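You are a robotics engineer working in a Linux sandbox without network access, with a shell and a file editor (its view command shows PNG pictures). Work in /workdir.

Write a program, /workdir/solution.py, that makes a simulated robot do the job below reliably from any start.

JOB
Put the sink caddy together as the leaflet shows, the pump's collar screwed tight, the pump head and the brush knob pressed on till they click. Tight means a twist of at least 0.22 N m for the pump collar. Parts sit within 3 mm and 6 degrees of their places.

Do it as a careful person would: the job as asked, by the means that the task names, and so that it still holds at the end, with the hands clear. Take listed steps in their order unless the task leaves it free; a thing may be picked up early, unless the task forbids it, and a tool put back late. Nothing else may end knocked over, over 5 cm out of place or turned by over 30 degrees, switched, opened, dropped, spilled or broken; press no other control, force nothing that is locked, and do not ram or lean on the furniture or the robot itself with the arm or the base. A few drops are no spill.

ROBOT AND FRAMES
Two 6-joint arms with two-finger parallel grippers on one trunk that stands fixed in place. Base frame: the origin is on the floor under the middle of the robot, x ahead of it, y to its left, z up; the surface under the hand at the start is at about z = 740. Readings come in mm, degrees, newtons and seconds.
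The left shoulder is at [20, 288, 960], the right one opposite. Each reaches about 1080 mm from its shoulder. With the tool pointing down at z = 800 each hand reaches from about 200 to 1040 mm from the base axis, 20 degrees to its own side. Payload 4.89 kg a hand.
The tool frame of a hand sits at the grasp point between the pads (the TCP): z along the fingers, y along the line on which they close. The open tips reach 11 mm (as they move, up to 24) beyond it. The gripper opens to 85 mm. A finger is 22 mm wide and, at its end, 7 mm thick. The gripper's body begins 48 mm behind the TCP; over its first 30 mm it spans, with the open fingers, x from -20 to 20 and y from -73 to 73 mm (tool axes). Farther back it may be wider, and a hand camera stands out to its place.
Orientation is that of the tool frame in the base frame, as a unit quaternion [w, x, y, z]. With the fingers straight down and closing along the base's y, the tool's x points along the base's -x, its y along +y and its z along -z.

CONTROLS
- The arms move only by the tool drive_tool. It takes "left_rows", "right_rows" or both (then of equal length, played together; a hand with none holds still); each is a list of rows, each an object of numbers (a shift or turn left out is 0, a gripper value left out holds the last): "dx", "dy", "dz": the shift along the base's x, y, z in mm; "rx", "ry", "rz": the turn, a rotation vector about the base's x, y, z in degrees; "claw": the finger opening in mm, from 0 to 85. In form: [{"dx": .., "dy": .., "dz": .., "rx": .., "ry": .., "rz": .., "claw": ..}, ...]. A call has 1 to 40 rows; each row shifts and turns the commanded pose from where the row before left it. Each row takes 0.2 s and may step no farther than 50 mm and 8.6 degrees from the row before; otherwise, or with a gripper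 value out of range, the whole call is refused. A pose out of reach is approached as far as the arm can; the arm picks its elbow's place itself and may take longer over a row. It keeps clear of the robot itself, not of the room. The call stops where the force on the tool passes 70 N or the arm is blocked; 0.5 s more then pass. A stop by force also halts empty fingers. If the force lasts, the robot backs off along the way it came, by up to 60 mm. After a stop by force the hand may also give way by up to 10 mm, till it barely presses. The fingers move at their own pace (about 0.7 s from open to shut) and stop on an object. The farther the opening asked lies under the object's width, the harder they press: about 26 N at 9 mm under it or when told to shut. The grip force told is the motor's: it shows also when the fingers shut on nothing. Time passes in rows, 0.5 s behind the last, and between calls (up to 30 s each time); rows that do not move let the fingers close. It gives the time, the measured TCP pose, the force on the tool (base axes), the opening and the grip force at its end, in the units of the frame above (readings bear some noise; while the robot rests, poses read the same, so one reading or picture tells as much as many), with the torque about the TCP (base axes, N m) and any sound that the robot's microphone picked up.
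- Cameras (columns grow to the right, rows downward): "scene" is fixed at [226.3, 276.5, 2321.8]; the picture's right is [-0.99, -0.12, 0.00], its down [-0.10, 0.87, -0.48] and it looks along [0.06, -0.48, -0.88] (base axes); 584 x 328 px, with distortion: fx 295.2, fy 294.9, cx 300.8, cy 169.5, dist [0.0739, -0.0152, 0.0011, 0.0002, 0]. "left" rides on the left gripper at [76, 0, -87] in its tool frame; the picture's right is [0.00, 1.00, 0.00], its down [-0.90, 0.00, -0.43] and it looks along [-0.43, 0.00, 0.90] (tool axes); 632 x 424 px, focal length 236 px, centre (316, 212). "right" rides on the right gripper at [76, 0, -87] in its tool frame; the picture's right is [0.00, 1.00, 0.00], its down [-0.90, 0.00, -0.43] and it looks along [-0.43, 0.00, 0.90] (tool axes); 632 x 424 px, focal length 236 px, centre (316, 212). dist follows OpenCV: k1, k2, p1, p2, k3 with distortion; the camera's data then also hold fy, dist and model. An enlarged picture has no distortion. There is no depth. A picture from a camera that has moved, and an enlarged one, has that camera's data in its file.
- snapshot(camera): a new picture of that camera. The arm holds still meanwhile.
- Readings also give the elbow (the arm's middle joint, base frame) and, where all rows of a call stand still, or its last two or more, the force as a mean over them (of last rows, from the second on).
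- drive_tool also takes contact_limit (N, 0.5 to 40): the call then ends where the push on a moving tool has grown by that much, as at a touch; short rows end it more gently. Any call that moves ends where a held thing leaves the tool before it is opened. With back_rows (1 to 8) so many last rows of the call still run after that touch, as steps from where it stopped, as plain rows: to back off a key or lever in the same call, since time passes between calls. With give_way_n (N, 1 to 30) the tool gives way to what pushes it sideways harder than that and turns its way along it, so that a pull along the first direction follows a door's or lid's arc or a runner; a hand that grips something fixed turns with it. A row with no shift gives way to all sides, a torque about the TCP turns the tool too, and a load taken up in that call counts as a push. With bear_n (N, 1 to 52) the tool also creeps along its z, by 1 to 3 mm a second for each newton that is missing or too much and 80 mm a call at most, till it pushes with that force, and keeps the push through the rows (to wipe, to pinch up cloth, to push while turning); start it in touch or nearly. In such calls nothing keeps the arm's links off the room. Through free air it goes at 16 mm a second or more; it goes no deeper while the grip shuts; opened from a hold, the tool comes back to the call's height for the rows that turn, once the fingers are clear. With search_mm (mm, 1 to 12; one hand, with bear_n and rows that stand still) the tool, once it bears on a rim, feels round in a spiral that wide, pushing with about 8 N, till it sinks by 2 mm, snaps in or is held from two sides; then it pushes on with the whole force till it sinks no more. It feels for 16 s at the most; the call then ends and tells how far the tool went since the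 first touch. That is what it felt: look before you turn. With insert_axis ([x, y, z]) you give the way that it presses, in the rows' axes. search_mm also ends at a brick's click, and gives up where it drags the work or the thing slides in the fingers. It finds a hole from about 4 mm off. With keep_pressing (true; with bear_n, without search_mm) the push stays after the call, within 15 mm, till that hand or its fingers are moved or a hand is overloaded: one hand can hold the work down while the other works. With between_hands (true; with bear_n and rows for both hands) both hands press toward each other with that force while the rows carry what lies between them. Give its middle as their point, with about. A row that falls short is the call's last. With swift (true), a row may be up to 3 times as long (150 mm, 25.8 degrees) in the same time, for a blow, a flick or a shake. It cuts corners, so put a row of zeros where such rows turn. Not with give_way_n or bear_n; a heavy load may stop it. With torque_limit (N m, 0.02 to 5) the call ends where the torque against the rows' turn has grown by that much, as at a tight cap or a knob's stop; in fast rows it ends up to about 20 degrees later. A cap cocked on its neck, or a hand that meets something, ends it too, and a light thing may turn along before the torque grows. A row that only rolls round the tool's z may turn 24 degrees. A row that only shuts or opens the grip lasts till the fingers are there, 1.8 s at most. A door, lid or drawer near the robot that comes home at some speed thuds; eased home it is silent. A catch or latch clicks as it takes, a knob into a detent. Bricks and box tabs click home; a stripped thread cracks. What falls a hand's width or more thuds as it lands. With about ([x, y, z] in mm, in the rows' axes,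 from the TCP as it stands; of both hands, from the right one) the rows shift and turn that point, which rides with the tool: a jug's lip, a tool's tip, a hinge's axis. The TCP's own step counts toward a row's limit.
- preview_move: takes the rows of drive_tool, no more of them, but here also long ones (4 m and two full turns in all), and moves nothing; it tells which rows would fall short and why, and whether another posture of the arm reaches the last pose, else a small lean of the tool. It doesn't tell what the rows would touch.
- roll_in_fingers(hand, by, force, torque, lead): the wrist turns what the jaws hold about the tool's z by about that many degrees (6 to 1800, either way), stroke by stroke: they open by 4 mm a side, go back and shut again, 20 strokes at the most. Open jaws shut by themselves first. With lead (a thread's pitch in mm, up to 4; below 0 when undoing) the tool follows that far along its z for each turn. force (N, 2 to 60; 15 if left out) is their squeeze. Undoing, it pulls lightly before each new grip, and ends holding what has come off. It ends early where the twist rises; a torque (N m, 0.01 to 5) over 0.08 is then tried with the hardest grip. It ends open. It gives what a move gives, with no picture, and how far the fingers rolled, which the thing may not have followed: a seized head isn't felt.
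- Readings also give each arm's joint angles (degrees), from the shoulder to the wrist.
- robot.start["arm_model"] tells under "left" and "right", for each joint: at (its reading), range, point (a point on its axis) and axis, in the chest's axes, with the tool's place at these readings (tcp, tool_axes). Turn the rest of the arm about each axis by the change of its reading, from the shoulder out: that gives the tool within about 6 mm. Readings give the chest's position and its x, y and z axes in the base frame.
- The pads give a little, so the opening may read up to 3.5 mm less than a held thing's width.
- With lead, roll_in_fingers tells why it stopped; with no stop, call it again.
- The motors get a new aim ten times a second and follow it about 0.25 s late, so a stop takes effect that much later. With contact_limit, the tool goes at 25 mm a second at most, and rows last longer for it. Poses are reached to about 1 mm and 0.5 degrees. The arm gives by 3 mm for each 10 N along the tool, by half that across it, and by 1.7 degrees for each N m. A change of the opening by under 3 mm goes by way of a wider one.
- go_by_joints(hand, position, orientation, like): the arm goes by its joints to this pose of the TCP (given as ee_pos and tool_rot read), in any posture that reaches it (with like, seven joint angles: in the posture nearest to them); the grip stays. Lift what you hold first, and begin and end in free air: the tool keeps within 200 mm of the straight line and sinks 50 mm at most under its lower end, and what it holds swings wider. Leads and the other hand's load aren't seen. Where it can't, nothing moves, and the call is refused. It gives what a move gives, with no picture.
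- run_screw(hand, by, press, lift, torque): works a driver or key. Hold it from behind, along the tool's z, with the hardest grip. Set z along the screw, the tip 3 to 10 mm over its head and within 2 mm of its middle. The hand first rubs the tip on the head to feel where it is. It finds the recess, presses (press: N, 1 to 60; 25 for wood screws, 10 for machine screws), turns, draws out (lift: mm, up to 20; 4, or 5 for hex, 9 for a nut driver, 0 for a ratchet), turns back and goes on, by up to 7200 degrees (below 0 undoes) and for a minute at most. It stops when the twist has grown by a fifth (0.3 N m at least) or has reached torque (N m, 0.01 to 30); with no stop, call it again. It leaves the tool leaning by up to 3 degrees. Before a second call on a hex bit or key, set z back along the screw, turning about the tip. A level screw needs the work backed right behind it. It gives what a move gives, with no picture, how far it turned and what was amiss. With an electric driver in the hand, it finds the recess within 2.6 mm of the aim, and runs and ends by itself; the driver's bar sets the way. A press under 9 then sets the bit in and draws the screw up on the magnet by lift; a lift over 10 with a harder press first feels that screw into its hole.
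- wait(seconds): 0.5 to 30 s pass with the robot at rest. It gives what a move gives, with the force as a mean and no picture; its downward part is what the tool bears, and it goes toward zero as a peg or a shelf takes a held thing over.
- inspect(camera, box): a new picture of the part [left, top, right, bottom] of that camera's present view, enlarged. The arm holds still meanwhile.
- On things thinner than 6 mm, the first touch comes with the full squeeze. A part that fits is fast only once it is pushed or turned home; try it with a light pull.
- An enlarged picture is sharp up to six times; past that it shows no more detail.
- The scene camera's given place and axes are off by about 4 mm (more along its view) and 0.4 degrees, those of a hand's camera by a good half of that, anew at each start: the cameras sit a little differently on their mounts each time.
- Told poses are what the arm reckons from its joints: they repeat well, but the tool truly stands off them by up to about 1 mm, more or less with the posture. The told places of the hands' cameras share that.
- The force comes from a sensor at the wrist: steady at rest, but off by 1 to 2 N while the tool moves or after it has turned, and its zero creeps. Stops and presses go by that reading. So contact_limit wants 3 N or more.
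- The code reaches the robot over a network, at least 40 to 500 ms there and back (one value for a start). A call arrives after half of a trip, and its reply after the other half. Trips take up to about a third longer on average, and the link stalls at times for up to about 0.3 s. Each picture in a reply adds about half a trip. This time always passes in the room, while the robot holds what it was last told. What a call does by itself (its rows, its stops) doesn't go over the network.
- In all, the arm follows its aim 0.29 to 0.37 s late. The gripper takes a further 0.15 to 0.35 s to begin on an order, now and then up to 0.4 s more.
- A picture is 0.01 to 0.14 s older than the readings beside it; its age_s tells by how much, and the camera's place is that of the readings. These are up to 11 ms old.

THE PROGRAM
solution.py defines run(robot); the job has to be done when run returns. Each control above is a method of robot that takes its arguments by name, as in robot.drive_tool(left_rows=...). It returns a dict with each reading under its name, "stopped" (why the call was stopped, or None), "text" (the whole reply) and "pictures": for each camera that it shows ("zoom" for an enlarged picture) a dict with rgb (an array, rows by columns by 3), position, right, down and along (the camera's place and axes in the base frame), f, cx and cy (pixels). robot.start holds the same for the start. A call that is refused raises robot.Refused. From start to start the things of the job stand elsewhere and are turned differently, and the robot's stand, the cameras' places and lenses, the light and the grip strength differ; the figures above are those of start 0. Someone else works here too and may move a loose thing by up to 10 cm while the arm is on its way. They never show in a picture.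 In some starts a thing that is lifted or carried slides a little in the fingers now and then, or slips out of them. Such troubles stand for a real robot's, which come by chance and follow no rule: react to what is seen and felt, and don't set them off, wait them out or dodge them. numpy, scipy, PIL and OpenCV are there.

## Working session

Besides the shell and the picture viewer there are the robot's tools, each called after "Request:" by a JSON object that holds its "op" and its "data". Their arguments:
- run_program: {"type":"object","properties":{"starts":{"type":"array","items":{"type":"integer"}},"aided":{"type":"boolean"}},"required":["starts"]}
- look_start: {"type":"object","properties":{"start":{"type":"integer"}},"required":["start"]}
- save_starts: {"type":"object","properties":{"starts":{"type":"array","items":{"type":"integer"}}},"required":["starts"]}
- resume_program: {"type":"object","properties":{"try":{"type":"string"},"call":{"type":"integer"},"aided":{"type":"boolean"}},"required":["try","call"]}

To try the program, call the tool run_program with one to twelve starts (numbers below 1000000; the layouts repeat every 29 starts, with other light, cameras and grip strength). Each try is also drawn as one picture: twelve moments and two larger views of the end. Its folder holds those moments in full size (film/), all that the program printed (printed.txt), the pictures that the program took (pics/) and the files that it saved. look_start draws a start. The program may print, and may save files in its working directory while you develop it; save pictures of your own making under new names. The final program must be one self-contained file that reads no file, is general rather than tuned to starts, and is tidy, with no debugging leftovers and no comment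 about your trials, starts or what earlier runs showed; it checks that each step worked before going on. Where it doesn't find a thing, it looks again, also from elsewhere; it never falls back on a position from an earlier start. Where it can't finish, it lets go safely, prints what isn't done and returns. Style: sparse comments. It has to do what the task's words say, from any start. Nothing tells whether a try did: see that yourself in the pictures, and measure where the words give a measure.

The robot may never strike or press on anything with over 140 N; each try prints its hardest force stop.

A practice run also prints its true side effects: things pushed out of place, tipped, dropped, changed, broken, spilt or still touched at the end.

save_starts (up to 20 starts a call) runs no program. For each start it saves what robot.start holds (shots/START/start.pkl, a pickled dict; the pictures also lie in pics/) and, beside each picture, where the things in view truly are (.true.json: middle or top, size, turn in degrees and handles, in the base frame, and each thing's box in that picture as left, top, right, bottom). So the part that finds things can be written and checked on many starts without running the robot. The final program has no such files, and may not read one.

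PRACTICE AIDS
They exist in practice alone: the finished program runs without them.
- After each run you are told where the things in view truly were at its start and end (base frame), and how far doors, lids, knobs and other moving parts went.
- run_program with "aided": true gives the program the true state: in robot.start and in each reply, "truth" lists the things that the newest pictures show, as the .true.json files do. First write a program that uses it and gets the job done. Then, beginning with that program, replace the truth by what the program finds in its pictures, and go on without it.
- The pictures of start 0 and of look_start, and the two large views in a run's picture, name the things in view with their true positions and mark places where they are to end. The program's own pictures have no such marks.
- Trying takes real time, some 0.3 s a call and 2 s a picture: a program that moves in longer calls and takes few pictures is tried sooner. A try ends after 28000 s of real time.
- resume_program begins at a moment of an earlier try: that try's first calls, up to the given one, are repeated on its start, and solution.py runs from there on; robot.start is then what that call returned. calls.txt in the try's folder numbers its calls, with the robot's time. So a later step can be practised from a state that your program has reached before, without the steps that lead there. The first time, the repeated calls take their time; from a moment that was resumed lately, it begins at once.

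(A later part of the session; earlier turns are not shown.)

Request:
{"op": "run_program", "data": {"starts": [346,347,348,349,350,351,352,353,354,355], "aided": true}}

```text
start 346: the program ran to its end; ended at 1341 s after 496 calls; force stops 0; side effects: none; picture: runs/044_start346/film.png
truly, at the start (base frame, mm): sink caddy middle [799.0, 16.0, 756.0], turned -10.0 degrees; drain grid middle [916.0, -235.0, 756.0], turned 168.0 degrees; sponge fin middle [770.0, 125.0, 799.0], turned -89.0 degrees; brush cup middle [1023.0, -202.0, 758.0], turned 95.0 degrees; brush head middle [692.0, -316.0, 769.0], turned -110.0 degrees; soap bottle middle [722.0, 364.0, 794.0], turned -117.0 degrees; neck seal middle [606.0, -104.0, 744.0], turned -107.0 degrees; pump barrel middle [838.0, 127.0, 814.0], turned -89.0 degrees; pump spring middle [816.0, 292.0, 757.0], turned 92.0 degrees; pump piston middle [925.0, 176.0, 765.0], turned 147.0 degrees; brush knob middle [656.0, -188.0, 763.0], turned -102.0 degrees; pump collar middle [766.0, 258.0, 754.0], turned 133.0 degrees; pump head middle [582.0, 171.0, 751.0], turned -28.0 degrees; parts rack middle [807.0, 151.0, 770.0], turned -89.0 degrees; cracked seal middle [700.0, 470.0, 745.0], turned -90.0 degrees
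truly, at the end (base frame, mm): sink caddy middle [799.0, 16.0, 756.0], turned -10.0 degrees; drain grid middle [870.0, 3.0, 767.0], turned 170.0 degrees; sponge fin middle [870.0, 3.0, 791.0], turned -10.0 degrees; brush cup middle [787.0, 17.0, 769.0], turned -145.0 degrees; brush head middle [788.0, 19.0, 784.0], turned -154.0 degrees; soap bottle middle [717.0, 31.0, 805.0], turned -102.0 degrees; neck seal middle [717.0, 31.0, 863.0], turned -98.0 degrees; pump barrel middle [717.0, 31.0, 819.0], turned -98.0 degrees; pump spring middle [718.0, 30.0, 839.0], turned 78.0 degrees; pump piston middle [717.0, 30.0, 881.0], turned 128.0 degrees; brush knob middle [788.0, 19.0, 824.0], turned -117.0 degrees; pump collar middle [717.0, 31.0, 859.0], turned 76.0 degrees; pump head middle [714.0, 17.0, 906.0], turned -10.0 degrees; cracked seal middle [700.0, 470.0, 745.0], turned -90.0 degrees

start 347: the program ran to its end; ended at 1036 s after 468 calls; force stops 0; side effects: none; picture: runs/044_start347/film.png
truly, at the start (base frame, mm): sink caddy middle [710.0, 72.0, 756.0], turned -130.0 degrees; drain grid middle [535.0, -73.0, 756.0], turned 5.0 degrees; sponge fin middle [873.0, 214.0, 799.0], turned -144.0 degrees; brush cup middle [629.0, -189.0, 758.0], turned -131.0 degrees; brush head middle [762.0, -63.0, 769.0], turned 0.0 degrees; soap bottle middle [1010.0, 275.0, 794.0], turned -93.0 degrees; neck seal middle [590.0, 77.0, 744.0], turned -9.0 degrees; pump barrel middle [914.0, 160.0, 814.0], turned -144.0 degrees; pump spring middle [854.0, 82.0, 757.0], turned 73.0 degrees; pump piston middle [933.0, 24.0, 765.0], turned -8.0 degrees; brush knob middle [824.0, -14.0, 763.0], turned -157.0 degrees; pump collar middle [902.0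, 405.0, 754.0], turned -122.0 degrees; pump head middle [815.0, 271.0, 751.0], turned -103.0 degrees; leaflet middle [1005.0, -133.0, 873.0], turned -125.0 degrees
truly, at the end (base frame, mm): sink caddy middle [710.0, 72.0, 756.0], turned -130.0 degrees; drain grid middle [663.0, 17.0, 767.0], turned 50.0 degrees; sponge fin middle [662.0, 18.0, 791.0], turned -130.0 degrees; brush cup middle [718.0, 81.0, 769.0], turned -132.0 degrees; brush head middle [717.0, 82.0, 784.0], turned 79.0 degrees; soap bottle middle [763.0, 136.0, 805.0], turned -131.0 degrees; neck seal middle [763.0, 136.0, 863.0], turned -13.0 degrees; pump spring middle [763.0, 137.0, 839.0], turned 54.0 degrees; pump piston middle [762.0, 136.0, 881.0], turned 1.0 degrees; brush knob middle [717.0, 82.0, 824.0], turned -157.0 degrees; pump collar middle [763.0, 136.0, 859.0], turned -148.0 degrees; pump head middle [752.0, 145.0, 906.0], turned -130.0 degrees

start 348: the program ran to its end; ended at 1315 s after 576 calls; force stops 0; side effects: none; picture: runs/044_start348/film.png
truly, at the start (base frame, mm): sink caddy middle [678.0, -229.0, 756.0], turned -104.0 degrees; drain grid middle [834.0, -409.0, 756.0], turned -70.0 degrees; sponge fin middle [817.0, 21.0, 799.0], turned -81.0 degrees; brush cup middle [875.0, -81.0, 758.0], turned -35.0 degrees; brush head middle [667.0, -421.0, 769.0], turned 61.0 degrees; soap bottle middle [655.0, -28.0, 794.0], turned 28.0 degrees; neck seal middle [953.0, 32.0, 744.0], turned -110.0 degrees; pump barrel middle [884.0, 32.0, 814.0], turned -81.0 degrees; pump spring middle [640.0, 125.0, 757.0], turned -82.0 degrees; pump piston middle [877.0, 175.0, 765.0], turned -44.0 degrees; brush knob middle [923.0, -238.0,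 763.0], turned 117.0 degrees; pump collar middle [693.0, 105.0, 754.0], turned -39.0 degrees; pump head middle [784.0, -232.0, 751.0], turned 176.0 degrees; cracked seal middle [700.0, 370.0, 745.0], turned -90.0 degrees; new seal middle [700.0, 460.0, 745.0], turned -90.0 degrees; scrap tray middle [860.0, 400.0, 752.0], turned -90.0 degrees
truly, at the end (base frame, mm): sink caddy middle [678.0, -229.0, 756.0], turned -104.0 degrees; drain grid middle [661.0, -300.0, 767.0], turned -104.0 degrees; sponge fin middle [661.0, -299.0, 791.0], turned -103.0 degrees; brush cup middle [681.0, -217.0, 769.0], turned -6.0 degrees; brush head middle [680.0, -218.0, 784.0], turned 176.0 degrees; soap bottle middle [698.0, -148.0, 805.0], turned -15.0 degrees; pump spring middle [698.0, -149.0, 839.0], turned -130.0 degrees; pump piston middle [698.0, -148.0, 881.0], turned -67.0 degrees; brush knob middle [680.0, -218.0, 824.0], turned 162.0 degrees; pump collar middle [698.0, -148.0, 859.0], turned -84.0 degrees; pump head middle [685.0, -145.0, 906.0], turned -104.0 degrees; new seal middle [700.0, 460.0, 745.0], turned -90.0 degrees; cracked seal middle [700.0, 370.0, 745.0], turned -90.0 degrees

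start 349: the program ran to its end; ended at 1029 s after 451 calls; force stops 0; side effects: none; picture: runs/044_start349/film.png
truly, at the start (base frame, mm): sink caddy middle [763.0, -46.0, 756.0], turned -91.0 degrees; drain grid middle [822.0, -281.0, 756.0], turned -56.0 degrees; sponge fin middle [893.0, 118.0, 799.0], turned -84.0 degrees; brush cup middle [692.0, -244.0, 758.0], turned -110.0 degrees; brush head middle [661.0, 7.0, 769.0], turned -82.0 degrees; soap bottle middle [875.0, 31.0, 794.0], turned 158.0 degrees; neck seal middle [902.0, 276.0, 744.0], turned 42.0 degrees; pump barrel middle [960.0, 125.0, 814.0], turned -84.0 degrees; pump spring middle [765.0, 132.0, 757.0], turned -141.0 degrees; pump piston middle [963.0, 29.0, 765.0], turned 131.0 degrees; brush knob middle [911.0, -159.0, 763.0], turned -58.0 degrees; pump collar middle [845.0, 325.0, 754.0], turned -84.0 degrees; pump head middle [771.0, 238.0, 751.0], turned -2.0 degrees; cracked seal middle [700.0, 470.0, 745.0], turned -90.0 degrees; parts rack middle [928.0, 147.0, 770.0], turned -84.0 degrees; scrap tray middle [860.0, 500.0, 752.0], turned -90.0 degrees
truly, at the end (base frame, mm): sink caddy middle [763.0, -46.0, 756.0], turned -91.0 degrees; drain grid middle [761.0, -118.0, 767.0], turned -92.0 degrees; sponge fin middle [761.0, -118.0, 791.0], turned -91.0 degrees; brush cup middle [763.0, -34.0, 769.0], turned -50.0 degrees; brush head middle [762.0, -35.0, 784.0], turned -101.0 degrees; soap bottle middle [765.0, 37.0, 805.0], turned 177.0 degrees; neck seal middle [764.0, 37.0, 863.0], turned 22.0 degrees; pump barrel middle [765.0, 37.0, 819.0], turned -90.0 degrees; pump spring middle [764.0, 38.0, 839.0], turned -106.0 degrees; pump piston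 middle [764.0, 37.0, 881.0], turned 122.0 degrees; brush knob middle [762.0, -35.0, 824.0], turned -13.0 degrees; pump collar middle [765.0, 37.0, 859.0], turned -156.0 degrees; pump head middle [751.0, 38.0, 906.0], turned -91.0 degrees; cracked seal middle [700.0, 470.0, 745.0], turned -90.0 degrees

start 350: the program ran to its end; ended at 1253 s after 480 calls; force stops 0; side effects: none; picture: runs/044_start350/film.png
truly, at the start (base frame, mm): sink caddy middle [780.0, -40.0, 756.0], turned -90.0 degrees; drain grid middle [843.0, -327.0, 756.0], turned 165.0 degrees; sponge fin middle [901.0, 94.0, 799.0], turned -74.0 degrees; brush cup middle [788.0, -229.0, 758.0], turned -175.0 degrees; brush head middle [952.0, -316.0, 769.0], turned 53.0 degrees; soap bottle middle [728.0, 264.0, 794.0], turned -75.0 degrees; neck seal middle [816.0, 179.0, 744.0], turned 22.0 degrees; pump barrel middle [908.0, 145.0, 772.0], turned 113.0 degrees; pump spring middle [687.0, -59.0, 757.0], turned -37.0 degrees; pump piston middle [751.0, 116.0, 765.0], turned 10.0 degrees; brush knob middle [881.0, -122.0, 763.0], turned 39.0 degrees; pump collar middle [653.0, 5.0, 754.0], turned -82.0 degrees; pump head middle [641.0, -180.0, 751.0], turned -107.0 degrees; cracked seal middle [700.0, 470.0, 745.0], turned -90.0 degrees; new seal middle [700.0, 560.0, 745.0], turned -90.0 degrees; scrap tray middle [860.0, 500.0, 752.0], turned -90.0 degrees
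truly, at the end (base frame, mm): sink caddy middle [780.0, -40.0, 756.0], turned -90.0 degrees; drain grid middle [779.0, -114.0, 767.0], turned 90.0 degrees; sponge fin middle [779.0, -114.0, 791.0], turned -90.0 degrees; brush cup middle [780.0, -29.0, 769.0], turned -113.0 degrees; brush head middle [780.0, -30.0, 784.0], turned 112.0 degrees; soap bottle middle [780.0, 43.0, 805.0], turned -92.0 degrees; neck seal middle [780.0, 43.0, 863.0], turned 19.0 degrees; pump barrel middle [780.0, 43.0, 819.0], turned 111.0 degrees; pump spring middle [780.0, 43.0, 839.0], turned -55.0 degrees; pump piston middle [780.0, 43.0, 881.0], turned 37.0 degrees; brush knob middle [780.0, -30.0, 824.0], turned 85.0 degrees; pump collar middle [780.0, 43.0, 859.0], turned -80.0 degrees; pump head middle [766.0, 43.0, 906.0], turned -90.0 degrees; cracked seal middle [700.0, 470.0, 745.0], turned -90.0 degrees

start 351: the program ran to its end; ended at 2026 s after 1009 calls; force stops 0; side effects: none; picture: runs/044_start351/film.png
truly, at the start (base frame, mm): sink caddy middle [742.0, -136.0, 756.0], turned -86.0 degrees; drain grid middle [690.0, -323.0, 756.0], turned 108.0 degrees; sponge fin middle [871.0, 43.0, 799.0], turned -93.0 degrees; brush cup middle [912.0, -229.0, 758.0], turned 149.0 degrees; brush head middle [928.0, -312.0, 769.0], turned -70.0 degrees; soap bottle middle [939.0, -91.0, 794.0], turned -57.0 degrees; neck seal middle [632.0, -40.0, 744.0], turned 3.0 degrees; pump barrel middle [949.0, 105.0, 772.0], turned 52.0 degrees; pump spring middle [791.0, 163.0, 757.0], turned 11.0 degrees; pump piston middle [820.0, 118.0, 765.0], turned -26.0 degrees; brush knob middle [920.0, -394.0, 763.0], turned -1.0 degrees; pump collar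 middle [672.0, 199.0, 754.0], turned 61.0 degrees; pump head middle [771.0, 259.0, 751.0], turned 0.0 degrees; cracked seal middle [700.0, 370.0, 745.0], turned -90.0 degrees; new seal middle [700.0, 460.0, 745.0], turned -90.0 degrees
truly, at the end (base frame, mm): sink caddy middle [742.0, -136.0, 756.0], turned -86.0 degrees; drain grid middle [747.0, -208.0, 767.0], turned 94.0 degrees; sponge fin middle [747.0, -209.0, 791.0], turned -86.0 degrees; brush cup middle [741.0, -124.0, 769.0], turned -135.0 degrees; brush head middle [740.0, -124.0, 784.0], turned -12.0 degrees; soap bottle middle [735.0, -53.0, 805.0], turned -87.0 degrees; neck seal middle [736.0, -53.0, 863.0], turned -3.0 degrees; pump barrel middle [736.0, -53.0, 819.0], turned 35.0 degrees; pump spring middle [736.0, -52.0, 839.0], turned -28.0 degrees; pump piston middle [735.0, -53.0, 881.0], turned -54.0 degrees; brush knob middle [740.0, -124.0, 824.0], turned 59.0 degrees; pump collar middle [735.0, -53.0, 859.0], turned 119.0 degrees; pump head middle [722.0, -54.0, 906.0], turned -86.0 degrees; new seal middle [700.0, 460.0, 745.0], turned -90.0 degrees; cracked seal middle [700.0, 370.0, 745.0], turned -90.0 degrees

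start 352: the program ran to its end; ended at 1102 s after 458 calls; force stops 0; side effects: none; picture: runs/044_start352/film.png
truly, at the start (base frame, mm): sink caddy middle [717.0, 27.0, 756.0], turned 175.0 degrees; drain grid middle [676.0, -140.0, 756.0], turned -25.0 degrees; sponge fin middle [786.0, 277.0, 799.0], turned -95.0 degrees; brush cup middle [716.0, 167.0, 758.0], turned 170.0 degrees; brush head middle [942.0, -31.0, 769.0], turned -71.0 degrees; soap bottle middle [711.0, 433.0, 794.0], turned -71.0 degrees; neck seal middle [877.0, -18.0, 744.0], turned -66.0 degrees; pump barrel middle [831.0, 335.0, 772.0], turned -115.0 degrees; pump piston middle [658.0, 265.0, 765.0], turned 78.0 degrees; brush knob middle [915.0, -108.0, 763.0], turned -98.0 degrees; pump collar middle [792.0, 183.0, 754.0], turned 3.0 degrees; pump head middle [616.0, 368.0, 751.0], turned -97.0 degrees; cracked seal middle [700.0, 570.0, 745.0], turned -90.0 degrees; new seal middle [700.0, 660.0, 745.0], turned -90.0 degrees; parts rack middle [826.0, 299.0, 770.0], turned -95.0 degrees; scrap tray middle [860.0, 600.0, 752.0], turned -90.0 degrees
truly, at the end (base frame, mm): sink caddy middle [717.0, 27.0, 756.0], turned 175.0 degrees; drain grid middle [644.0, 33.0, 767.0], turned -5.0 degrees; sponge fin middle [644.0, 32.0, 791.0], turned 175.0 degrees; brush cup middle [729.0, 26.0, 769.0], turned 171.0 degrees; brush head middle [729.0, 27.0, 784.0], turned -72.0 degrees; soap bottle middle [800.0, 20.0, 805.0], turned -97.0 degrees; neck seal middle [799.0, 20.0, 863.0], turned -69.0 degrees; pump barrel middle [799.0, 20.0, 819.0], turned -6.0 degrees; pump piston middle [799.0, 20.0, 881.0], turned 58.0 degrees; brush knob middle [729.0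, 27.0, 824.0], turned -84.0 degrees; pump collar middle [800.0, 20.0, 859.0], turned -24.0 degrees; pump head middle [800.0, 33.0, 906.0], turned 175.0 degrees

start 353: the program ran to its end; ended at 2389 s after 727 calls; force stops 0; side effects: none; picture: runs/044_start353/film.png
truly, at the start (base frame, mm): sink caddy middle [828.0, -124.0, 756.0], turned -26.0 degrees; drain grid middle [634.0, -312.0, 756.0], turned -70.0 degrees; sponge fin middle [743.0, 101.0, 799.0], turned -126.0 degrees; brush cup middle [901.0, -290.0, 758.0], turned 85.0 degrees; brush head middle [648.0, -175.0, 769.0], turned -91.0 degrees; soap bottle middle [636.0, 277.0, 794.0], turned 92.0 degrees; neck seal middle [715.0, 277.0, 744.0], turned 121.0 degrees; pump barrel middle [799.0, 61.0, 814.0], turned -126.0 degrees; pump spring middle [705.0, 216.0, 757.0], turned -70.0 degrees; pump piston middle [737.0, 218.0, 765.0], turned 121.0 degrees; brush knob middle [755.0, -256.0, 763.0], turned -57.0 degrees; pump collar middle [733.0, 401.0, 754.0], turned -30.0 degrees; pump head middle [662.0, 4.0, 751.0], turned 98.0 degrees; cracked seal middle [700.0, 470.0, 745.0], turned -90.0 degrees; scrap tray middle [860.0, 500.0, 752.0], turned -90.0 degrees; parts rack middle [789.0, 99.0, 770.0], turned -126.0 degrees
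truly, at the end (base frame, mm): sink caddy middle [828.0, -124.0, 756.0], turned -26.0 degrees; drain grid middle [634.0, -312.0, 756.0], turned -70.0 degrees; sponge fin middle [743.0, 101.0, 799.0], turned -126.0 degrees; brush cup middle [901.0, -290.0, 758.0], turned 85.0 degrees; brush head middle [648.0, -175.0, 769.0], turned -91.0 degrees; soap bottle middle [753.0, -88.0, 805.0], turned 62.0 degrees; neck seal middle [754.0, -87.0, 863.0], turned 101.0 degrees; pump barrel middle [754.0, -87.0, 819.0], turned -145.0 degrees; pump spring middle [754.0, -87.0, 839.0], turned -122.0 degrees; pump piston middle [753.0, -87.0, 881.0], turned 80.0 degrees; brush knob middle [755.0, -256.0, 763.0], turned -57.0 degrees; pump collar middle [753.0, -88.0, 859.0], turned -102.0 degrees; pump head middle [662.0, 4.0, 751.0], turned 98.0 degrees; cracked seal middle [700.0, 470.0, 745.0], turned -90.0 degrees

start 354: the program ran to its end; ended at 1187 s after 482 calls; force stops 0; side effects: none; picture: runs/044_start354/film.png
truly, at the start (base frame, mm): sink caddy middle [800.0, -29.0, 756.0], turned -136.0 degrees; drain grid middle [838.0, -157.0, 756.0], turned -29.0 degrees; sponge fin middle [1000.0, 97.0, 799.0], turned -136.0 degrees; brush cup middle [734.0, -210.0, 758.0], turned 152.0 degrees; brush head middle [627.0, -19.0, 769.0], turned -41.0 degrees; soap bottle middle [969.0, -45.0, 794.0], turned 42.0 degrees; neck seal middle [777.0, 91.0, 744.0], turned -154.0 degrees; pump barrel middle [1047.0, 48.0, 814.0], turned -136.0 degrees; pump spring middle [945.0, 236.0, 757.0], turned 95.0 degrees; pump piston middle [903.0, -92.0, 765.0], turned -2.0 degrees; brush knob middle [647.0, -119.0, 763.0], turned 120.0 degrees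; pump collar middle [792.0, 193.0, 754.0], turned -47.0 degrees; pump head middle [896.0, 177.0, 751.0], turned -39.0 degrees
truly, at the end (base frame, mm): sink caddy middle [800.0, -29.0, 756.0], turned -136.0 degrees; drain grid middle [747.0, -79.0, 767.0], turned -137.0 degrees; sponge fin middle [747.0, -79.0, 791.0], turned -137.0 degrees; brush cup middle [809.0, -20.0, 769.0], turned 165.0 degrees; brush head middle [808.0, -20.0, 784.0], turned -73.0 degrees; soap bottle middle [860.0, 29.0, 805.0], turned 42.0 degrees; neck seal middle [860.0, 28.0, 863.0], turned -161.0 degrees; pump barrel middle [860.0, 29.0, 819.0], turned -145.0 degrees; pump spring middle [859.0, 28.0, 839.0], turned 93.0 degrees; pump piston middle [860.0, 29.0, 881.0], turned -17.0 degrees; brush knob middle [808.0, -20.0, 824.0], turned 120.0 degrees; pump collar middle [860.0, 29.0, 859.0], turned -76.0 degrees; pump head middle [850.0, 39.0, 906.0], turned -135.0 degrees

start 355: the program ran to its end; ended at 1276 s after 514 calls; force stops 0; side effects: none; picture: runs/044_start355/film.png
truly, at the start (base frame, mm): sink caddy middle [746.0, -19.0, 756.0], turned 3.0 degrees; drain grid middle [828.0, -170.0, 756.0], turned -25.0 degrees; sponge fin middle [821.0, 245.0, 799.0], turned -90.0 degrees; brush cup middle [878.0, 152.0, 758.0], turned 111.0 degrees; brush head middle [923.0, -106.0, 769.0], turned 161.0 degrees; soap bottle middle [813.0, 395.0, 794.0], turned -106.0 degrees; neck seal middle [687.0, 310.0, 744.0], turned -6.0 degrees; pump barrel middle [848.0, 283.0, 772.0], turned 77.0 degrees; pump spring middle [736.0, 262.0, 757.0], turned 88.0 degrees; pump piston middle [664.0, 218.0, 765.0], turned 0.0 degrees; brush knob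 middle [704.0, 165.0, 763.0], turned -179.0 degrees; pump collar middle [622.0, 352.0, 754.0], turned -18.0 degrees; pump head middle [916.0, -28.0, 751.0], turned 167.0 degrees; parts rack middle [860.0, 270.0, 770.0], turned -90.0 degrees; cracked seal middle [700.0, 570.0, 745.0], turned -90.0 degrees; scrap tray middle [860.0, 600.0, 752.0], turned -90.0 degrees
truly, at the end (base frame, mm): sink caddy middle [746.0, -19.0, 756.0], turned 3.0 degrees; drain grid middle [818.0, -14.0, 767.0], turned 3.0 degrees; sponge fin middle [818.0, -13.0, 791.0], turned -177.0 degrees; brush cup middle [735.0, -19.0, 769.0], turned -10.0 degrees; brush head middle [734.0, -18.0, 784.0], turned -74.0 degrees; soap bottle middle [663.0, -23.0, 805.0], turned -89.0 degrees; neck seal middle [663.0, -22.0, 863.0], turned -40.0 degrees; pump barrel middle [663.0, -22.0, 819.0], turned 81.0 degrees; pump spring middle [663.0, -22.0, 839.0], turned 44.0 degrees; pump piston middle [663.0, -23.0, 881.0], turned -34.0 degrees; brush knob middle [734.0, -18.0, 824.0], turned 166.0 degrees; pump collar middle [663.0, -23.0, 859.0], turned -59.0 degrees; pump head middle [664.0, -37.0, 906.0], turned 3.0 degrees
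```

```bash
cd /workdir; cat sm.sh; ./sm.sh 044 | cut -c1-200
```

```text
#!/bin/sh
for d in runs/$1*; do s=${d##*start}; echo "--- $s L$((s%29)) $(grep END $d/log.txt | cut -c1-60)"; grep -E "PRINT|BAD|CRASH|Error|  !" $d/log.txt | grep -v "snap" | sed 's/  */ /g; s/PRINT //' | cut -c1-110 | head -${2:-8}; done
--- 346 L27 496/1341 END real 1139 cpu 91 MB 257 views 138
460/1242 check head BAD [-0.2 -2.2 0.3]
496/1341 done
--- 347 L28 468/1036 END real 949 cpu 80 MB 308 views 127
468/1036 done
--- 348 L0 576/1314 END real 1255 cpu 121 MB 258 views 165
433/988 check knob BAD [-2.4 0.1 0.3]
437/993 check knob BAD [-2.4 0.1 0.5]
469/1063 grid: the grid has moved
576/1314 done
--- 349 L1 451/1029 END real 928 cpu 80 MB 301 views 127
451/1029 done
--- 350 L2 480/1253 END real 1132 cpu 117 MB 283 views 132
480/1253 done
--- 351 L3 1009/2026 END real 2117 cpu 290 MB 263 views 278
223/477 ! None stopped in row 12 (left hand): the held thing left the tool; the commanded pose is now the
223/477 collar: the collar slipped
404/862 collar: the collar does not go in
536/1073 collar: the collar does not go in
669/1285 collar: the collar does not go in
1009/2026 done
--- 352 L4 458/1102 END real 999 cpu 85 MB 318 views 128
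458/1102 done
--- 353 L5 727/2388 END real 5420 cpu 3744 MB 282 views 329
265/719 head: the head is not where it was
310/856 head: the head is not where it was
352/1006 head: the head is not where it was
398/1170 head: the head is not where it was
444/1334 head: the head is not where it was
492/1502 head: the head is not where it was
536/1670 head: the head is not where it was
582/1836 head: the head is not where it was
--- 354 L6 482/1187 END real 1038 cpu 77 MB 281 views 127
482/1187 done
--- 355 L7 514/1276 END real 1214 cpu 141 MB 312 views 142
375/932 check brush BAD [0.9 1.6 0.1]
379/938 check brush BAD [1. 1.6 0. ]
514/1276 done
```

```bash
cd /workdir && grep "find head" runs/044_start353/log.txt | head -30; cat runs/044_start353/printed.txt | head -30; cat t47.py; cat t46.py
```

```text
30/53  find head [647.3   2.   -0.1] t0 y99 err [-1.3  0.1 -0.1] tilt 0 dyaw 1
303/785  find head [753.6 -87.  155. ] t0 y-26 err [  85.7 -103.2  155. ] tilt 0 dyaw -124
346/942  find head [689.7 478.2  11.8] t180 y-88 err [ 41.2 474.7 -10.2] tilt 0 dyaw 174
388/1091  find head [647.5   2.6   0.7] t0 y99 err [-1.1  0.6  0.7] tilt 0 dyaw 1
437/1262  find head [753.7 -86.8 155. ] t0 y-26 err [  85.8 -103.   155. ] tilt 0 dyaw -124
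480/1422  find head [647.7   2.8   0.6] t0 y98 err [-0.9  0.7  0.6] tilt 0 dyaw 0
528/1588  find head [ 931.3 -120.1   25.8] t56 y26 err [ 281.2 -136.2   18.8] tilt 0 dyaw -72
575/1766  find head [753.9 -86.8 155. ] t0 y-26 err [  86. -103.  155.] tilt 0 dyaw -124
618/1922  find head [647.5   2.6   0.6] t0 y99 err [-1.1  0.7  0.6] tilt 0 dyaw 1
666/2094  find head [753.5 -87.2 155. ] t0 y-26 err [  85.6 -103.4  155. ] tilt 0 dyaw -124
711/2263  find head [647.4   2.5   0.6] t0 y98 err [-1.2  0.4  0.6] tilt 0 dyaw 0
# nearest recorded views of a part's true place after the last survey
from dev import *
ims=[]
for a in sys.argv[1:]:
    s,n,*k=a.split(':'); d=glob.glob('runs/'+s.replace('_','_start'))[0]; R,S=surveys(d); ids=S[int(k[0]) if k else -1]; T=R[ids[-1]]['truth'][n]; c=np.array(T['centre'])
    V=[v for v in load_views(d,lambda r:r['id'] in ids) if v.f<600 and v.shows(c[None]+lattice((-20,20),(-20,20),0)).all()]; V.sort(key=lambda v:length(v.camera.p-c)); print(a,T['centre'],T['tilt'],len(V))
    for v in (V[:2]*2)[:2]:
        u=v.project(c); im=cv2.getRectSubPix(cv2.imdecode(v.png,1)[...,::-1].copy(),(190,190),tuple(map(float,u))); im=cv2.resize(im[::-1,::-1],(300,300),interpolation=cv2.INTER_CUBIC); cv2.putText(im,a,(3,18),0,.6,(0,255,255),2); ims.append(im)
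cv2.imwrite('o.png',np.vstack([np.hstack(ims[k::2]) for k in (0,1)]))
from dev import *
L=os.environ.get('L','035_226:barrel:0 039_284:barrel:0 040_290:bottle:1 040_301:barrel:2 040_318:barrel:1 040_301:barrel:3').split()
for a in L[int(sys.argv[1])::2]:
    s,n,k=a.split(':'); d=glob.glob('runs/'+s.replace('_','_start'))[0]; R,S=surveys(d); ids=S[int(k)]
    V=[v for v in load_views(d,lambda r:r['id'] in ids) if v.f<600]; T=R[ids[-1]]['truth']
    sc=Scene(); sc.poses={m:Pose(*p) for m,p in R[min(ids[-1]+1,len(R)-1)]['poses'].items() if m!=n}; sc.map(V); t=time.time(); out=[]
    for f in chain(sightings(sc,n,V,None),[sum(sightings_on_caddy(sc,n,V),[])] if n in PALE else []):
        q,p=best_of(f)
        if q>.35: out.append('q%.0f/e%.0f/t%.0f'%(100*q,length(p.apply(SHAPES[n].middle)-T[n]['centre']),angle(p.axis,Z)))
        else: out.append('-')
    print(a,T[n]['tilt'],'%.0fs'%(time.time()-t),*out,flush=True)
```

```bash
cd /workdir && wc -l src/*.py && cat src/d_view.py src/e_fit.py
```

```text
  217 src/a_geom.py
   85 src/b_parts.py
   51 src/c_hand.py
  176 src/d_view.py
  162 src/e_fit.py
  146 src/f_arm.py
  110 src/g_scene.py
  143 src/g_scene2.py
  221 src/h_plan.py
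  521 src/j_job.py
 1832 total


# ---------------------------------------------------------------- pictures

# Ranges of greenness, warmth and brightness, counted from those of the table.
COLOURS = {
    'table': ((-0.05, 0.06), (-0.14, 0.17), (-1.3, 0.6)),
    'caddy': ((-0.15, -0.07), (-0.08, 0.17), (-0.7, 1)),
    'rack': ((-0.12, -0.01), (0.14, 0.6), (-0.8, 0.5)),
    'bottle': ((-0.2, 0.25), (0.62, 2.2), (-2, 0)),
    'seal': ((-0.8, -0.27), (0.5, 1.4), (-1.7, 0.2)),
    'barrel': ((-0.15, -0.06), (-0.15, 0.18), (-0.65, 1)),
    'spring': ((-0.16, -0.035), (-0.15, 0.14), (-0.9, 0.7)),
    'piston': ((-0.24, 0), (-1.3, -0.35), (-1.3, 0.3)),
    'collar': ((-0.24, -0.07), (-0.15, 0.29), (-0.95, 0.9)),
    'head': ((-0.18, -0.01), (-0.12, 0.08), (-1.8, -0.25)),
    'cup': ((-0.19, -0.06), (-0.15, 0.14), (-1.1, 0.9)),
    'brush': ((-0.12, -0.02), (0.24, 0.58), (-0.9, 0.5)),
    'knob': ((-0.2, -0.07), (0.26, 0.56), (-1.5, -0.3)),
    'grid': ((-0.17, -0.07), (-0.26, 0.01), (-1.9, -0.3)),
    'fin': ((0.035, 0.26), (-0.7, 0.1), (-1.3, 0.1)),
}
SCATTER = np.r_[np.zeros((1, 6)), np.random.default_rng(0).uniform(-1, 1, (199, 6))]


def tints(rgb):
    """Greenness, warmth and brightness on a log scale; the first two hardly change in a shadow."""
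    return np.log(rgb + 12) @ np.float32([[-1 / 2, 1, 1 / 3], [1, 0, 1 / 3], [-1 / 2, -1, 1 / 3]])


def sample(image, uv, border=cv2.BORDER_CONSTANT):
    flat = uv.reshape(-1, 2).astype(np.float32)
    grid = np.pad(flat, ((0, -len(flat) % 512 or 512), (0, 0))).reshape(-1, 512, 2)
    values = cv2.remap(image, grid, None, cv2.INTER_LINEAR, borderMode=border)
    return values.reshape(-1, *image.shape[2:])[:len(flat)].reshape(uv.shape[:-1] + image.shape[2:])


def contrast(a, b):
    return 24 * length(np.sqrt(a + 20) - np.sqrt(b + 20))


class View:
    def __init__(self, picture, tool, mount, opening, usual_tint=None):
        self.image = cv2.GaussianBlur(np.ascontiguousarray(picture['rgb'], np.uint16) * 256, (0, 0), 0.8)
        self.f, self.centre = picture['f'], np.array([picture['cx'], picture['cy']]) - 0.5
        self.size = np.array(self.image.shape[1::-1])
        self.tool, self.camera, self.opening, self.held = tool, tool @ mount, opening, {}
        tint = tints(self.rgb(self.pixels(6)))
        green = (abs(tint[..., 0] - 0.14) < 0.07) & (abs(tint[..., 1] - 0.12) < 0.3) & (tint[..., 2] > 4.2)
        self.table_tint = np.median(tint[green], 0) if green.mean() > 0.06 else None
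        self.reference = np.float32(next(t for t in (self.table_tint, usual_tint, (0.12, 0.13, 5)) if t is not None))

    def pixels(self, step):
        return np.stack(np.meshgrid(*(np.arange(0.0, n, step) for n in self.size)), -1)

    def project(self, P):
        q = self.camera.local(P)
        return q[..., :2] / np.maximum(q[..., 2:], 1) * self.f + self.centre

    def shows(self, P):
        uv = self.project(P)
        shown = (uv > 3).all(1) & (uv < self.size - 4).all(1)
        shown[shown] = ~hand_hides(self.tool.local(P[shown]), self.opening)
        return shown

    @cached_property
    def unhidden(self):
        """A mask, at half size, of what the hand leaves in sight."""
        uv = self.pixels(8) + 3.5
        rays = np.c_[(uv.reshape(-1, 2) - self.centre) / self.f, np.ones(uv.size // 2)]
        shown = np.uint8(255 * self.shows(self.camera.apply(500 * rays))).reshape(uv.shape[:2])
        return cv2.erode(cv2.resize(shown, tuple(self.size // 2), interpolation=cv2.INTER_NEAREST), None)

    def cover(self, P):
        """A mask, at half size, of the hull of the points P."""
        mask = np.zeros_like(self.unhidden)
        if self.camera.local(P)[:, 2].min() > 30:
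            cv2.fillConvexPoly(mask, cv2.convexHull(np.int32(self.project(P) / 2 + 0.5)), 1)
        return cv2.dilate(mask, np.ones((5, 5)))

    def rgb(self, uv):
        return sample(self.image, uv, cv2.BORDER_REPLICATE) / np.float32(256)

    def likeness(self, name, rgb):
        """How well colours fit that of the named thing, from 0 to 1."""
        tint, (low, high) = tints(rgb) - self.reference, np.float32(COLOURS[name]).T
        inside = np.minimum(tint - low, high - tint) / np.float32([0.025, 0.1, 0.2])
        return np.clip(np.minimum(np.minimum(inside[..., 0], inside[..., 1]), inside[..., 2]) + 0.5, 0, 1)

    def steps(self, uv, normal, reach):
        """The strongest steps of colour across each point: their offsets in pixels, and their strengths."""
        s = np.arange(-np.ceil(reach) - 2, np.ceil(reach) + 3)
        line = uv[:, None] + s[:, None] * normal[:, None]
        beside = (normal[:, ::-1] * [1, -1])[:, None]
        profile = sum(self.rgb(line + k * beside) for k in (-1, 0, 1)) / 3
        slope = contrast(profile[:, 2:], profile[:, :-2])
        a, b, c = slope[:, :-2], slope[:, 1:-1], slope[:, 2:]
        offset = s[2:-2] + np.clip(0.5 * (a - c) / np.minimum(a - 2 * b + c, -1e-6), -1, 1)
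        strength = ((b >= a) & (b > c)) * b ** 2 / (b ** 2 + 10 ** 2) * (0.7 + 0.3 * b / (b.max(1)[:, None] + 1e-6))
        best = np.argsort(-strength, 1)[:, :5]
        return np.take_along_axis(offset, best, 1), np.take_along_axis(strength, best, 1)


class Edges:
    """Model edges in a picture: their places, outward normals, and pixels moved across per mm of shift."""

    def __init__(self, view, P, tangent, outward):
        self.view, self.P, self.uv = view, P, view.project(P)
        flow = (view.project(P + 0.1 * np.eye(3)[:, None]) - self.uv).transpose(1, 2, 0) / 0.1
        normal = unit(np.einsum('nij,nj->ni', flow, tangent))[:, ::-1] * [1, -1]
        pull = np.einsum('ni,nij->nj', normal, flow)
        sign = np.where((pull * outward).sum(1) < 0, -1, 1)[:, None]
        self.normal, self.pull, self.scale = normal * sign, pull * sign, length(pull)

    def sides(self, P, gap):
        """The colours just inside and just outside the edges, were they at the places P."""
        uv, across = self.view.project(P), self.normal * np.hypot(gap * self.scale, 1)[:, None]
        return self.view.rgb(uv - across), self.view.rgb(uv + across)

    def terms(self, frame, reach, weight):
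        J = np.c_[self.pull @ frame.R, np.radians(np.cross(self.P - frame.p, self.pull)) @ frame.R]
        steps = self.view.steps(self.uv, self.normal, reach * np.median(self.scale) + 2)
        noise = np.hypot(0.8, self.scale * np.maximum(length(self.P - self.view.camera.p) - 220, 0) / 200)
        return J, self.scale, noise, *steps, weight * np.ones(len(J))


def nudged(pose, move, frame):
    R = Rotation.from_rotvec(move[..., 3:] @ frame.R.T, degrees=True).as_matrix()
    return pose.turned(R, frame.p) + move[..., :3] @ frame.R.T


def lattice(*axes):
    return np.stack(np.meshgrid(*axes, indexing='ij'), -1).reshape(-1, len(axes))


def settle(J, scale, noise, offset, strength, weight, spread, start, reach):
    """The small move that best lays the edges on the steps near them, and the support they then have."""
    free = spread > 0
    A, prior = J[:, free], 1 / spread[free] ** 2

    def match(moves, blur):
        sigma = np.hypot(blur * scale, noise)
        gap = offset - (moves @ J.T)[..., None]
        likely = strength * np.exp(-0.5 * (gap / sigma[:, None]) ** 2)
        best = likely.argmax(2)[..., None]
        return *(np.take_along_axis(values, best, 2)[..., 0] for values in (weight[:, None] * likely, gap)), sigma

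    moves = SCATTER * np.minimum(2 * spread, reach * scale.mean() / (abs(J).max(0) + 1e-9))
    moves = moves[[0, *np.argsort(-match(moves, reach / 5)[0].sum(1))[:7]]]
    for blur in np.geomspace(max(reach / 3.5, 0.2), 0.2, 6):
        support, gap, sigma = match(moves, blur)
        weighted = A.T * (support / sigma ** 2)[:, None]
        push = weighted @ gap[..., None] - (prior * (start + moves)[:, free])[..., None]
        moves[:, free] += np.linalg.solve(weighted @ A + np.diag(prior), push)[..., 0]
    support = support.sum(1) / weight.sum()
    best = (support - 0.004 * (start + moves)[:, free] ** 2 @ prior).argmax()
    return moves[best], support[best]


def calibrate(pictures, opening):
    """The camera's pose in the tool's frame, from pictures of the open fingers, and how well they fit."""
    ends = [(PAD_EDGES + [0, opening / 2, 0]) * [1, side, 1] for side in (1, -1)]
    fingers = [(View(picture, Pose(), CAMERA, opening), np.concatenate([np.linspace(a, b, 14) for a, b in lines]),
                np.repeat(unit(lines[:, 1] - lines[:, 0]), 14, 0)) for picture, lines in zip(pictures, ends)]
    spread, sideways, results = np.array([3, 3, 6, 0.3, 0.3, 0.3]), np.arange(-10, 10.1, 0.8), []
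    for depth in range(-12, 13, 4):
        shifts = lattice(sideways, sideways, depth)
        steps = [contrast(*Edges(view, P, T, T).sides(P + shifts[:, None] @ CAMERA.R.T, 0.7)) for view, P, T in fingers]
        total = np.r_[shifts[sum((step / (step + 30)).mean(1) for step in steps).argmax()], 0, 0, 0]
        for reach in (2, 1, 0.4):
            hand = nudged(Pose(), total, CAMERA)
            terms = [Edges(view, hand.apply(P), T, T).terms(CAMERA, reach, 20) for view, P, T in fingers]
            move, support = settle(*map(np.concatenate, zip(*terms)), spread, total, reach)
            total += move
        results.append((nudged(Pose(), total, CAMERA).inv() @ CAMERA, support))
    return max(results, key=lambda result: result[1])


# ---------------------------------------------------------------- fitting a part to pictures

def thinned(items, count):
    return items[np.linspace(0, len(items) - 1, min(count, len(items))).astype(int)]


def in_sight(view, P, name, others):
    shown = view.shows(P)
    for other, pose in {**others, **view.held}.items():
        if other != name and shown.any():
            shown[shown] = ~SHAPES[other].hides(pose.local(P[shown]), pose.local(view.camera.p))
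    return shown


@lru_cache(8)
def wiry(view, size):
    """The view, repainted white where it has detail finer than size pixels: a coil then looks solid."""
    disc = cv2.getStructuringElement(cv2.MORPH_ELLIPSE, (size, size))
    high, low = (cv2.morphologyEx(view.image, way, disc) / np.float32(256) for way in (cv2.MORPH_CLOSE, cv2.MORPH_OPEN))
    detail = contrast(high, low)
    detail = cv2.GaussianBlur(np.clip((detail - 1.5 * np.median(detail)) / 60, 0, 1), (0, 0), size / 25)
    painted = copy(view)
    painted.image = np.uint16(256 * ([100, 112, 100] + detail[..., None] * [60, 48, 60]))
    painted.reference = tints(np.float32([100, 112, 100]))
    return painted


class Sight:
    """What one picture should show of a part in a given pose: edges, and points of its skin."""

    def __init__(self, view, name, pose, others, count):
        shape = SHAPES[name]
        self.view, self.name = view, name
        index, skin = shape.visible_edges(pose.local(view.camera.p)), thinned(shape.skin, 48)
        full = shape.lengths[index].sum()
        index = thinned(index, count)
        shown = in_sight(view, pose.apply(np.r_[shape.points[index], skin]), name, others)
        self.lengths = (shape.lengths[index] * full / shape.lengths[index].sum())[shown[:len(index)]]
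        self.share = self.lengths.sum() / max(full, 1)
        self.skin, index = skin[shown[len(index):]], index[shown[:len(index)]]
        self.points = shape.points[index]
        self.edges = Edges(view, pose.apply(self.points), shape.tangents[index] @ pose.R.T,
                           shape.normals[index].sum(1) @ pose.R.T)

    def colour(self, poses):
        rgb = self.view.rgb(self.view.project(poses.apply(self.skin)))
        return (self.view.likeness(self.name, rgb).sum(-1) + 0.5) / (len(self.skin) + 1)

    def score(self, poses, gap, by_colour):
        inner, outer = self.edges.sides(poses.apply(self.points), gap)
        step = contrast(inner, outer)
        fits = step / (step + 25) * (0.25 + by_colour * self.view.likeness(self.name, inner))
        return np.average(fits, -1, self.lengths) + 0.5 * by_colour * self.colour(poses)


def sights(views, name, pose, others, count):
    if name == 'spring':
        middle = pose.apply(SHAPES[name].middle)
        views = views + [wiry(view, min(int(5.5 * view.f / length(middle - view.camera.p)), 70) | 1) for view in views]
    found = [Sight(view, name, pose, others, count) for view in views]
    return [sight for sight in found if sight.share > 0.12 or sight.lengths.sum() > 70]


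def search(name, pose, frame, views, others, spread, scales, by_colour):
    """The best of many poses scattered round a guess, in ever narrower rounds."""
    seen, best = sights(views, name, pose, others, 80), 0
    for scale in scales if seen else ():
        poses = nudged(pose, SCATTER * spread * scale, frame)
        gap = np.clip(scale * spread[0] / 4, 0.8, 1.2 + SHAPES[name].radius / 30)
        scores = np.average([sight.score(poses, gap, by_colour) for sight in seen], 0, [sight.share for sight in seen])
        best, pose, frame = scores.max(), poses[scores.argmax()], poses[scores.argmax()] @ pose.inv() @ frame
    return best, pose, frame


def refine(name, guess, frame, views, others, spread):
    """Lays the part's edges on those in the pictures; gives the quality of the fit, from 0 to 1, and the pose."""
    total, pose = np.zeros(6), guess
    for reach in (2.8, 1.4):
        seen = sights(views, name, pose, others, 300)
        if not seen:
            return 0, guess
        terms = [sight.edges.terms(frame, reach, sight.lengths / 20) for sight in seen]
        move, support = settle(*map(np.concatenate, zip(*terms)), np.divide(spread, 2), total, reach)
        total += move
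        pose = nudged(guess, total, frame)
    enough = [0.14, 0.5] if name == 'spring' else [0.5]
    colours = np.reshape([sight.colour(pose) for sight in seen], (len(enough), -1))
    return support * min(*colours.mean(1) / enough, 1), pose


def best_of(fits):
    return max(fits, key=lambda entry: entry[0], default=(0, None))


def level_frame(name, pose):
    return Pose(pose.apply(SHAPES[name].bulk), turn(Z, heading(pose.axis)))


def fit(name, guesses, views, others, spread, frame=None, by_colour=True):
    """Quality and pose of a part that lies off one of the guesses by at most spread: three shifts, three turns."""
    spread = np.array(spread, float)
    found = [(0, guess, level_frame(name, guess) if frame is None else frame) for guess in guesses]
    for keep, scales in ((None, [1]), (3 + len(guesses) // 9, [0.6, 0.35]), (2 + len(guesses) // 50, [0.25, 0.12])):
        found = sorted(found, key=lambda entry: -entry[0])[:keep]
        found = [search(name, pose, axes, views, others, spread, scales, by_colour) for _, pose, axes in found]
    return best_of(refine(name, pose, axes, views, others, spread) for _, pose, axes in found)


def lowest(name, pose):
    return pose.apply(SHAPES[name].corners)[:, 2].min()


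def lying(R):
    return abs(R[2, 2]) < 0.99


def flipped(name):
    return Pose(SHAPES[name].height * Z, turn(Y, 180))


def track(name, pose, views, others):
    """Fits a resting part anew; a tilt or a wider move has to fit clearly better to be believed."""
    upright = not lying(pose.R)
    if upright:
        pose = pose.turned(align(pose.axis, np.sign(pose.axis[2]) * Z), pose.apply(SHAPES[name].bulk))
    pitch, yaw = 0 if upright else 4, 0 if upright and name in STEPS and not STEPS[name].period else 5
    quality, pose = fit(name, [pose], views, others, (4, 4, 2, 0, pitch, yaw))
    for spread in ((11, 11, 11, 0, 2 * pitch, 3 * yaw), (4, 4, 4, 14, 14, yaw)):
        if quality < 0.72:
            better, other = fit(name, [pose], views, others, spread)
            if better > quality + 0.08:
                quality, pose = better, other
    return quality, pose + max(TABLE - lowest(name, pose), 0) * Z


def track_held(name, pose, view, others, bumped=False):
    """Fits a part in the fingers, where it may have slid down or, above all after a bump, swung."""
    frame = view.tool.back(8 - tip_reach(view.opening))
    roll = 10 if name == 'head' else 0.4
    rock = 0.4 + roll * (1 - abs(frame.axis @ pose.axis))
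    firm = refine(name, pose, frame, [view], others, (1, 0.8, 0.7, rock, 0.4, roll))
    plumb = Pose(frame.p, align(frame.axis, -Z) @ frame.R)
    loose = [refine(name, firm[1], frame, [view], others, (3, 0.8, 3, 2, 5, max(roll, 2))),
             fit(name, [pose + -d * Z for d in range(-4, 20, 4)], [view], others, (0.8, 0.8, 3, 0.6, 0.6, roll), plumb),
             fit(name, [pose], [view], others, (8, 0.8, 10, 2, 16, max(roll, 2)), frame)]

    def doubt(slid):
        way = slid.apply(SHAPES[name].skin) - pose.apply(SHAPES[name].skin)
        return 0.04 + min(length(way - 0.9 * way.mean(0) * Z).mean(), 7) * (0.022 if bumped else 0.055)

    return best_of([firm] + [(quality - doubt(slid), slid) for quality, slid in loose])


def coil_shows(barrel, view):
    """By how much a ring at the height of the spring's top is brighter than the barrel's bore on either side."""
    shifts = np.arange(-2, 2.1, 0.25)
    rings = np.array([bore(r, 88)[:, 0] for r in (5, 4, 6)]) + lattice(shifts, shifts, 0)[:, None, None]
    rings = rings[:, :, ~SHAPES['barrel'].hides(bore(5.5, 88)[:, 0], barrel.local(view.camera.p))]
    coil, inner, outer = tints(view.rgb(view.project(barrel.apply(rings))))[..., 2].sum(2).T / max(rings.shape[2], 1)
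    return (coil - np.maximum(inner, outer)).max()
```

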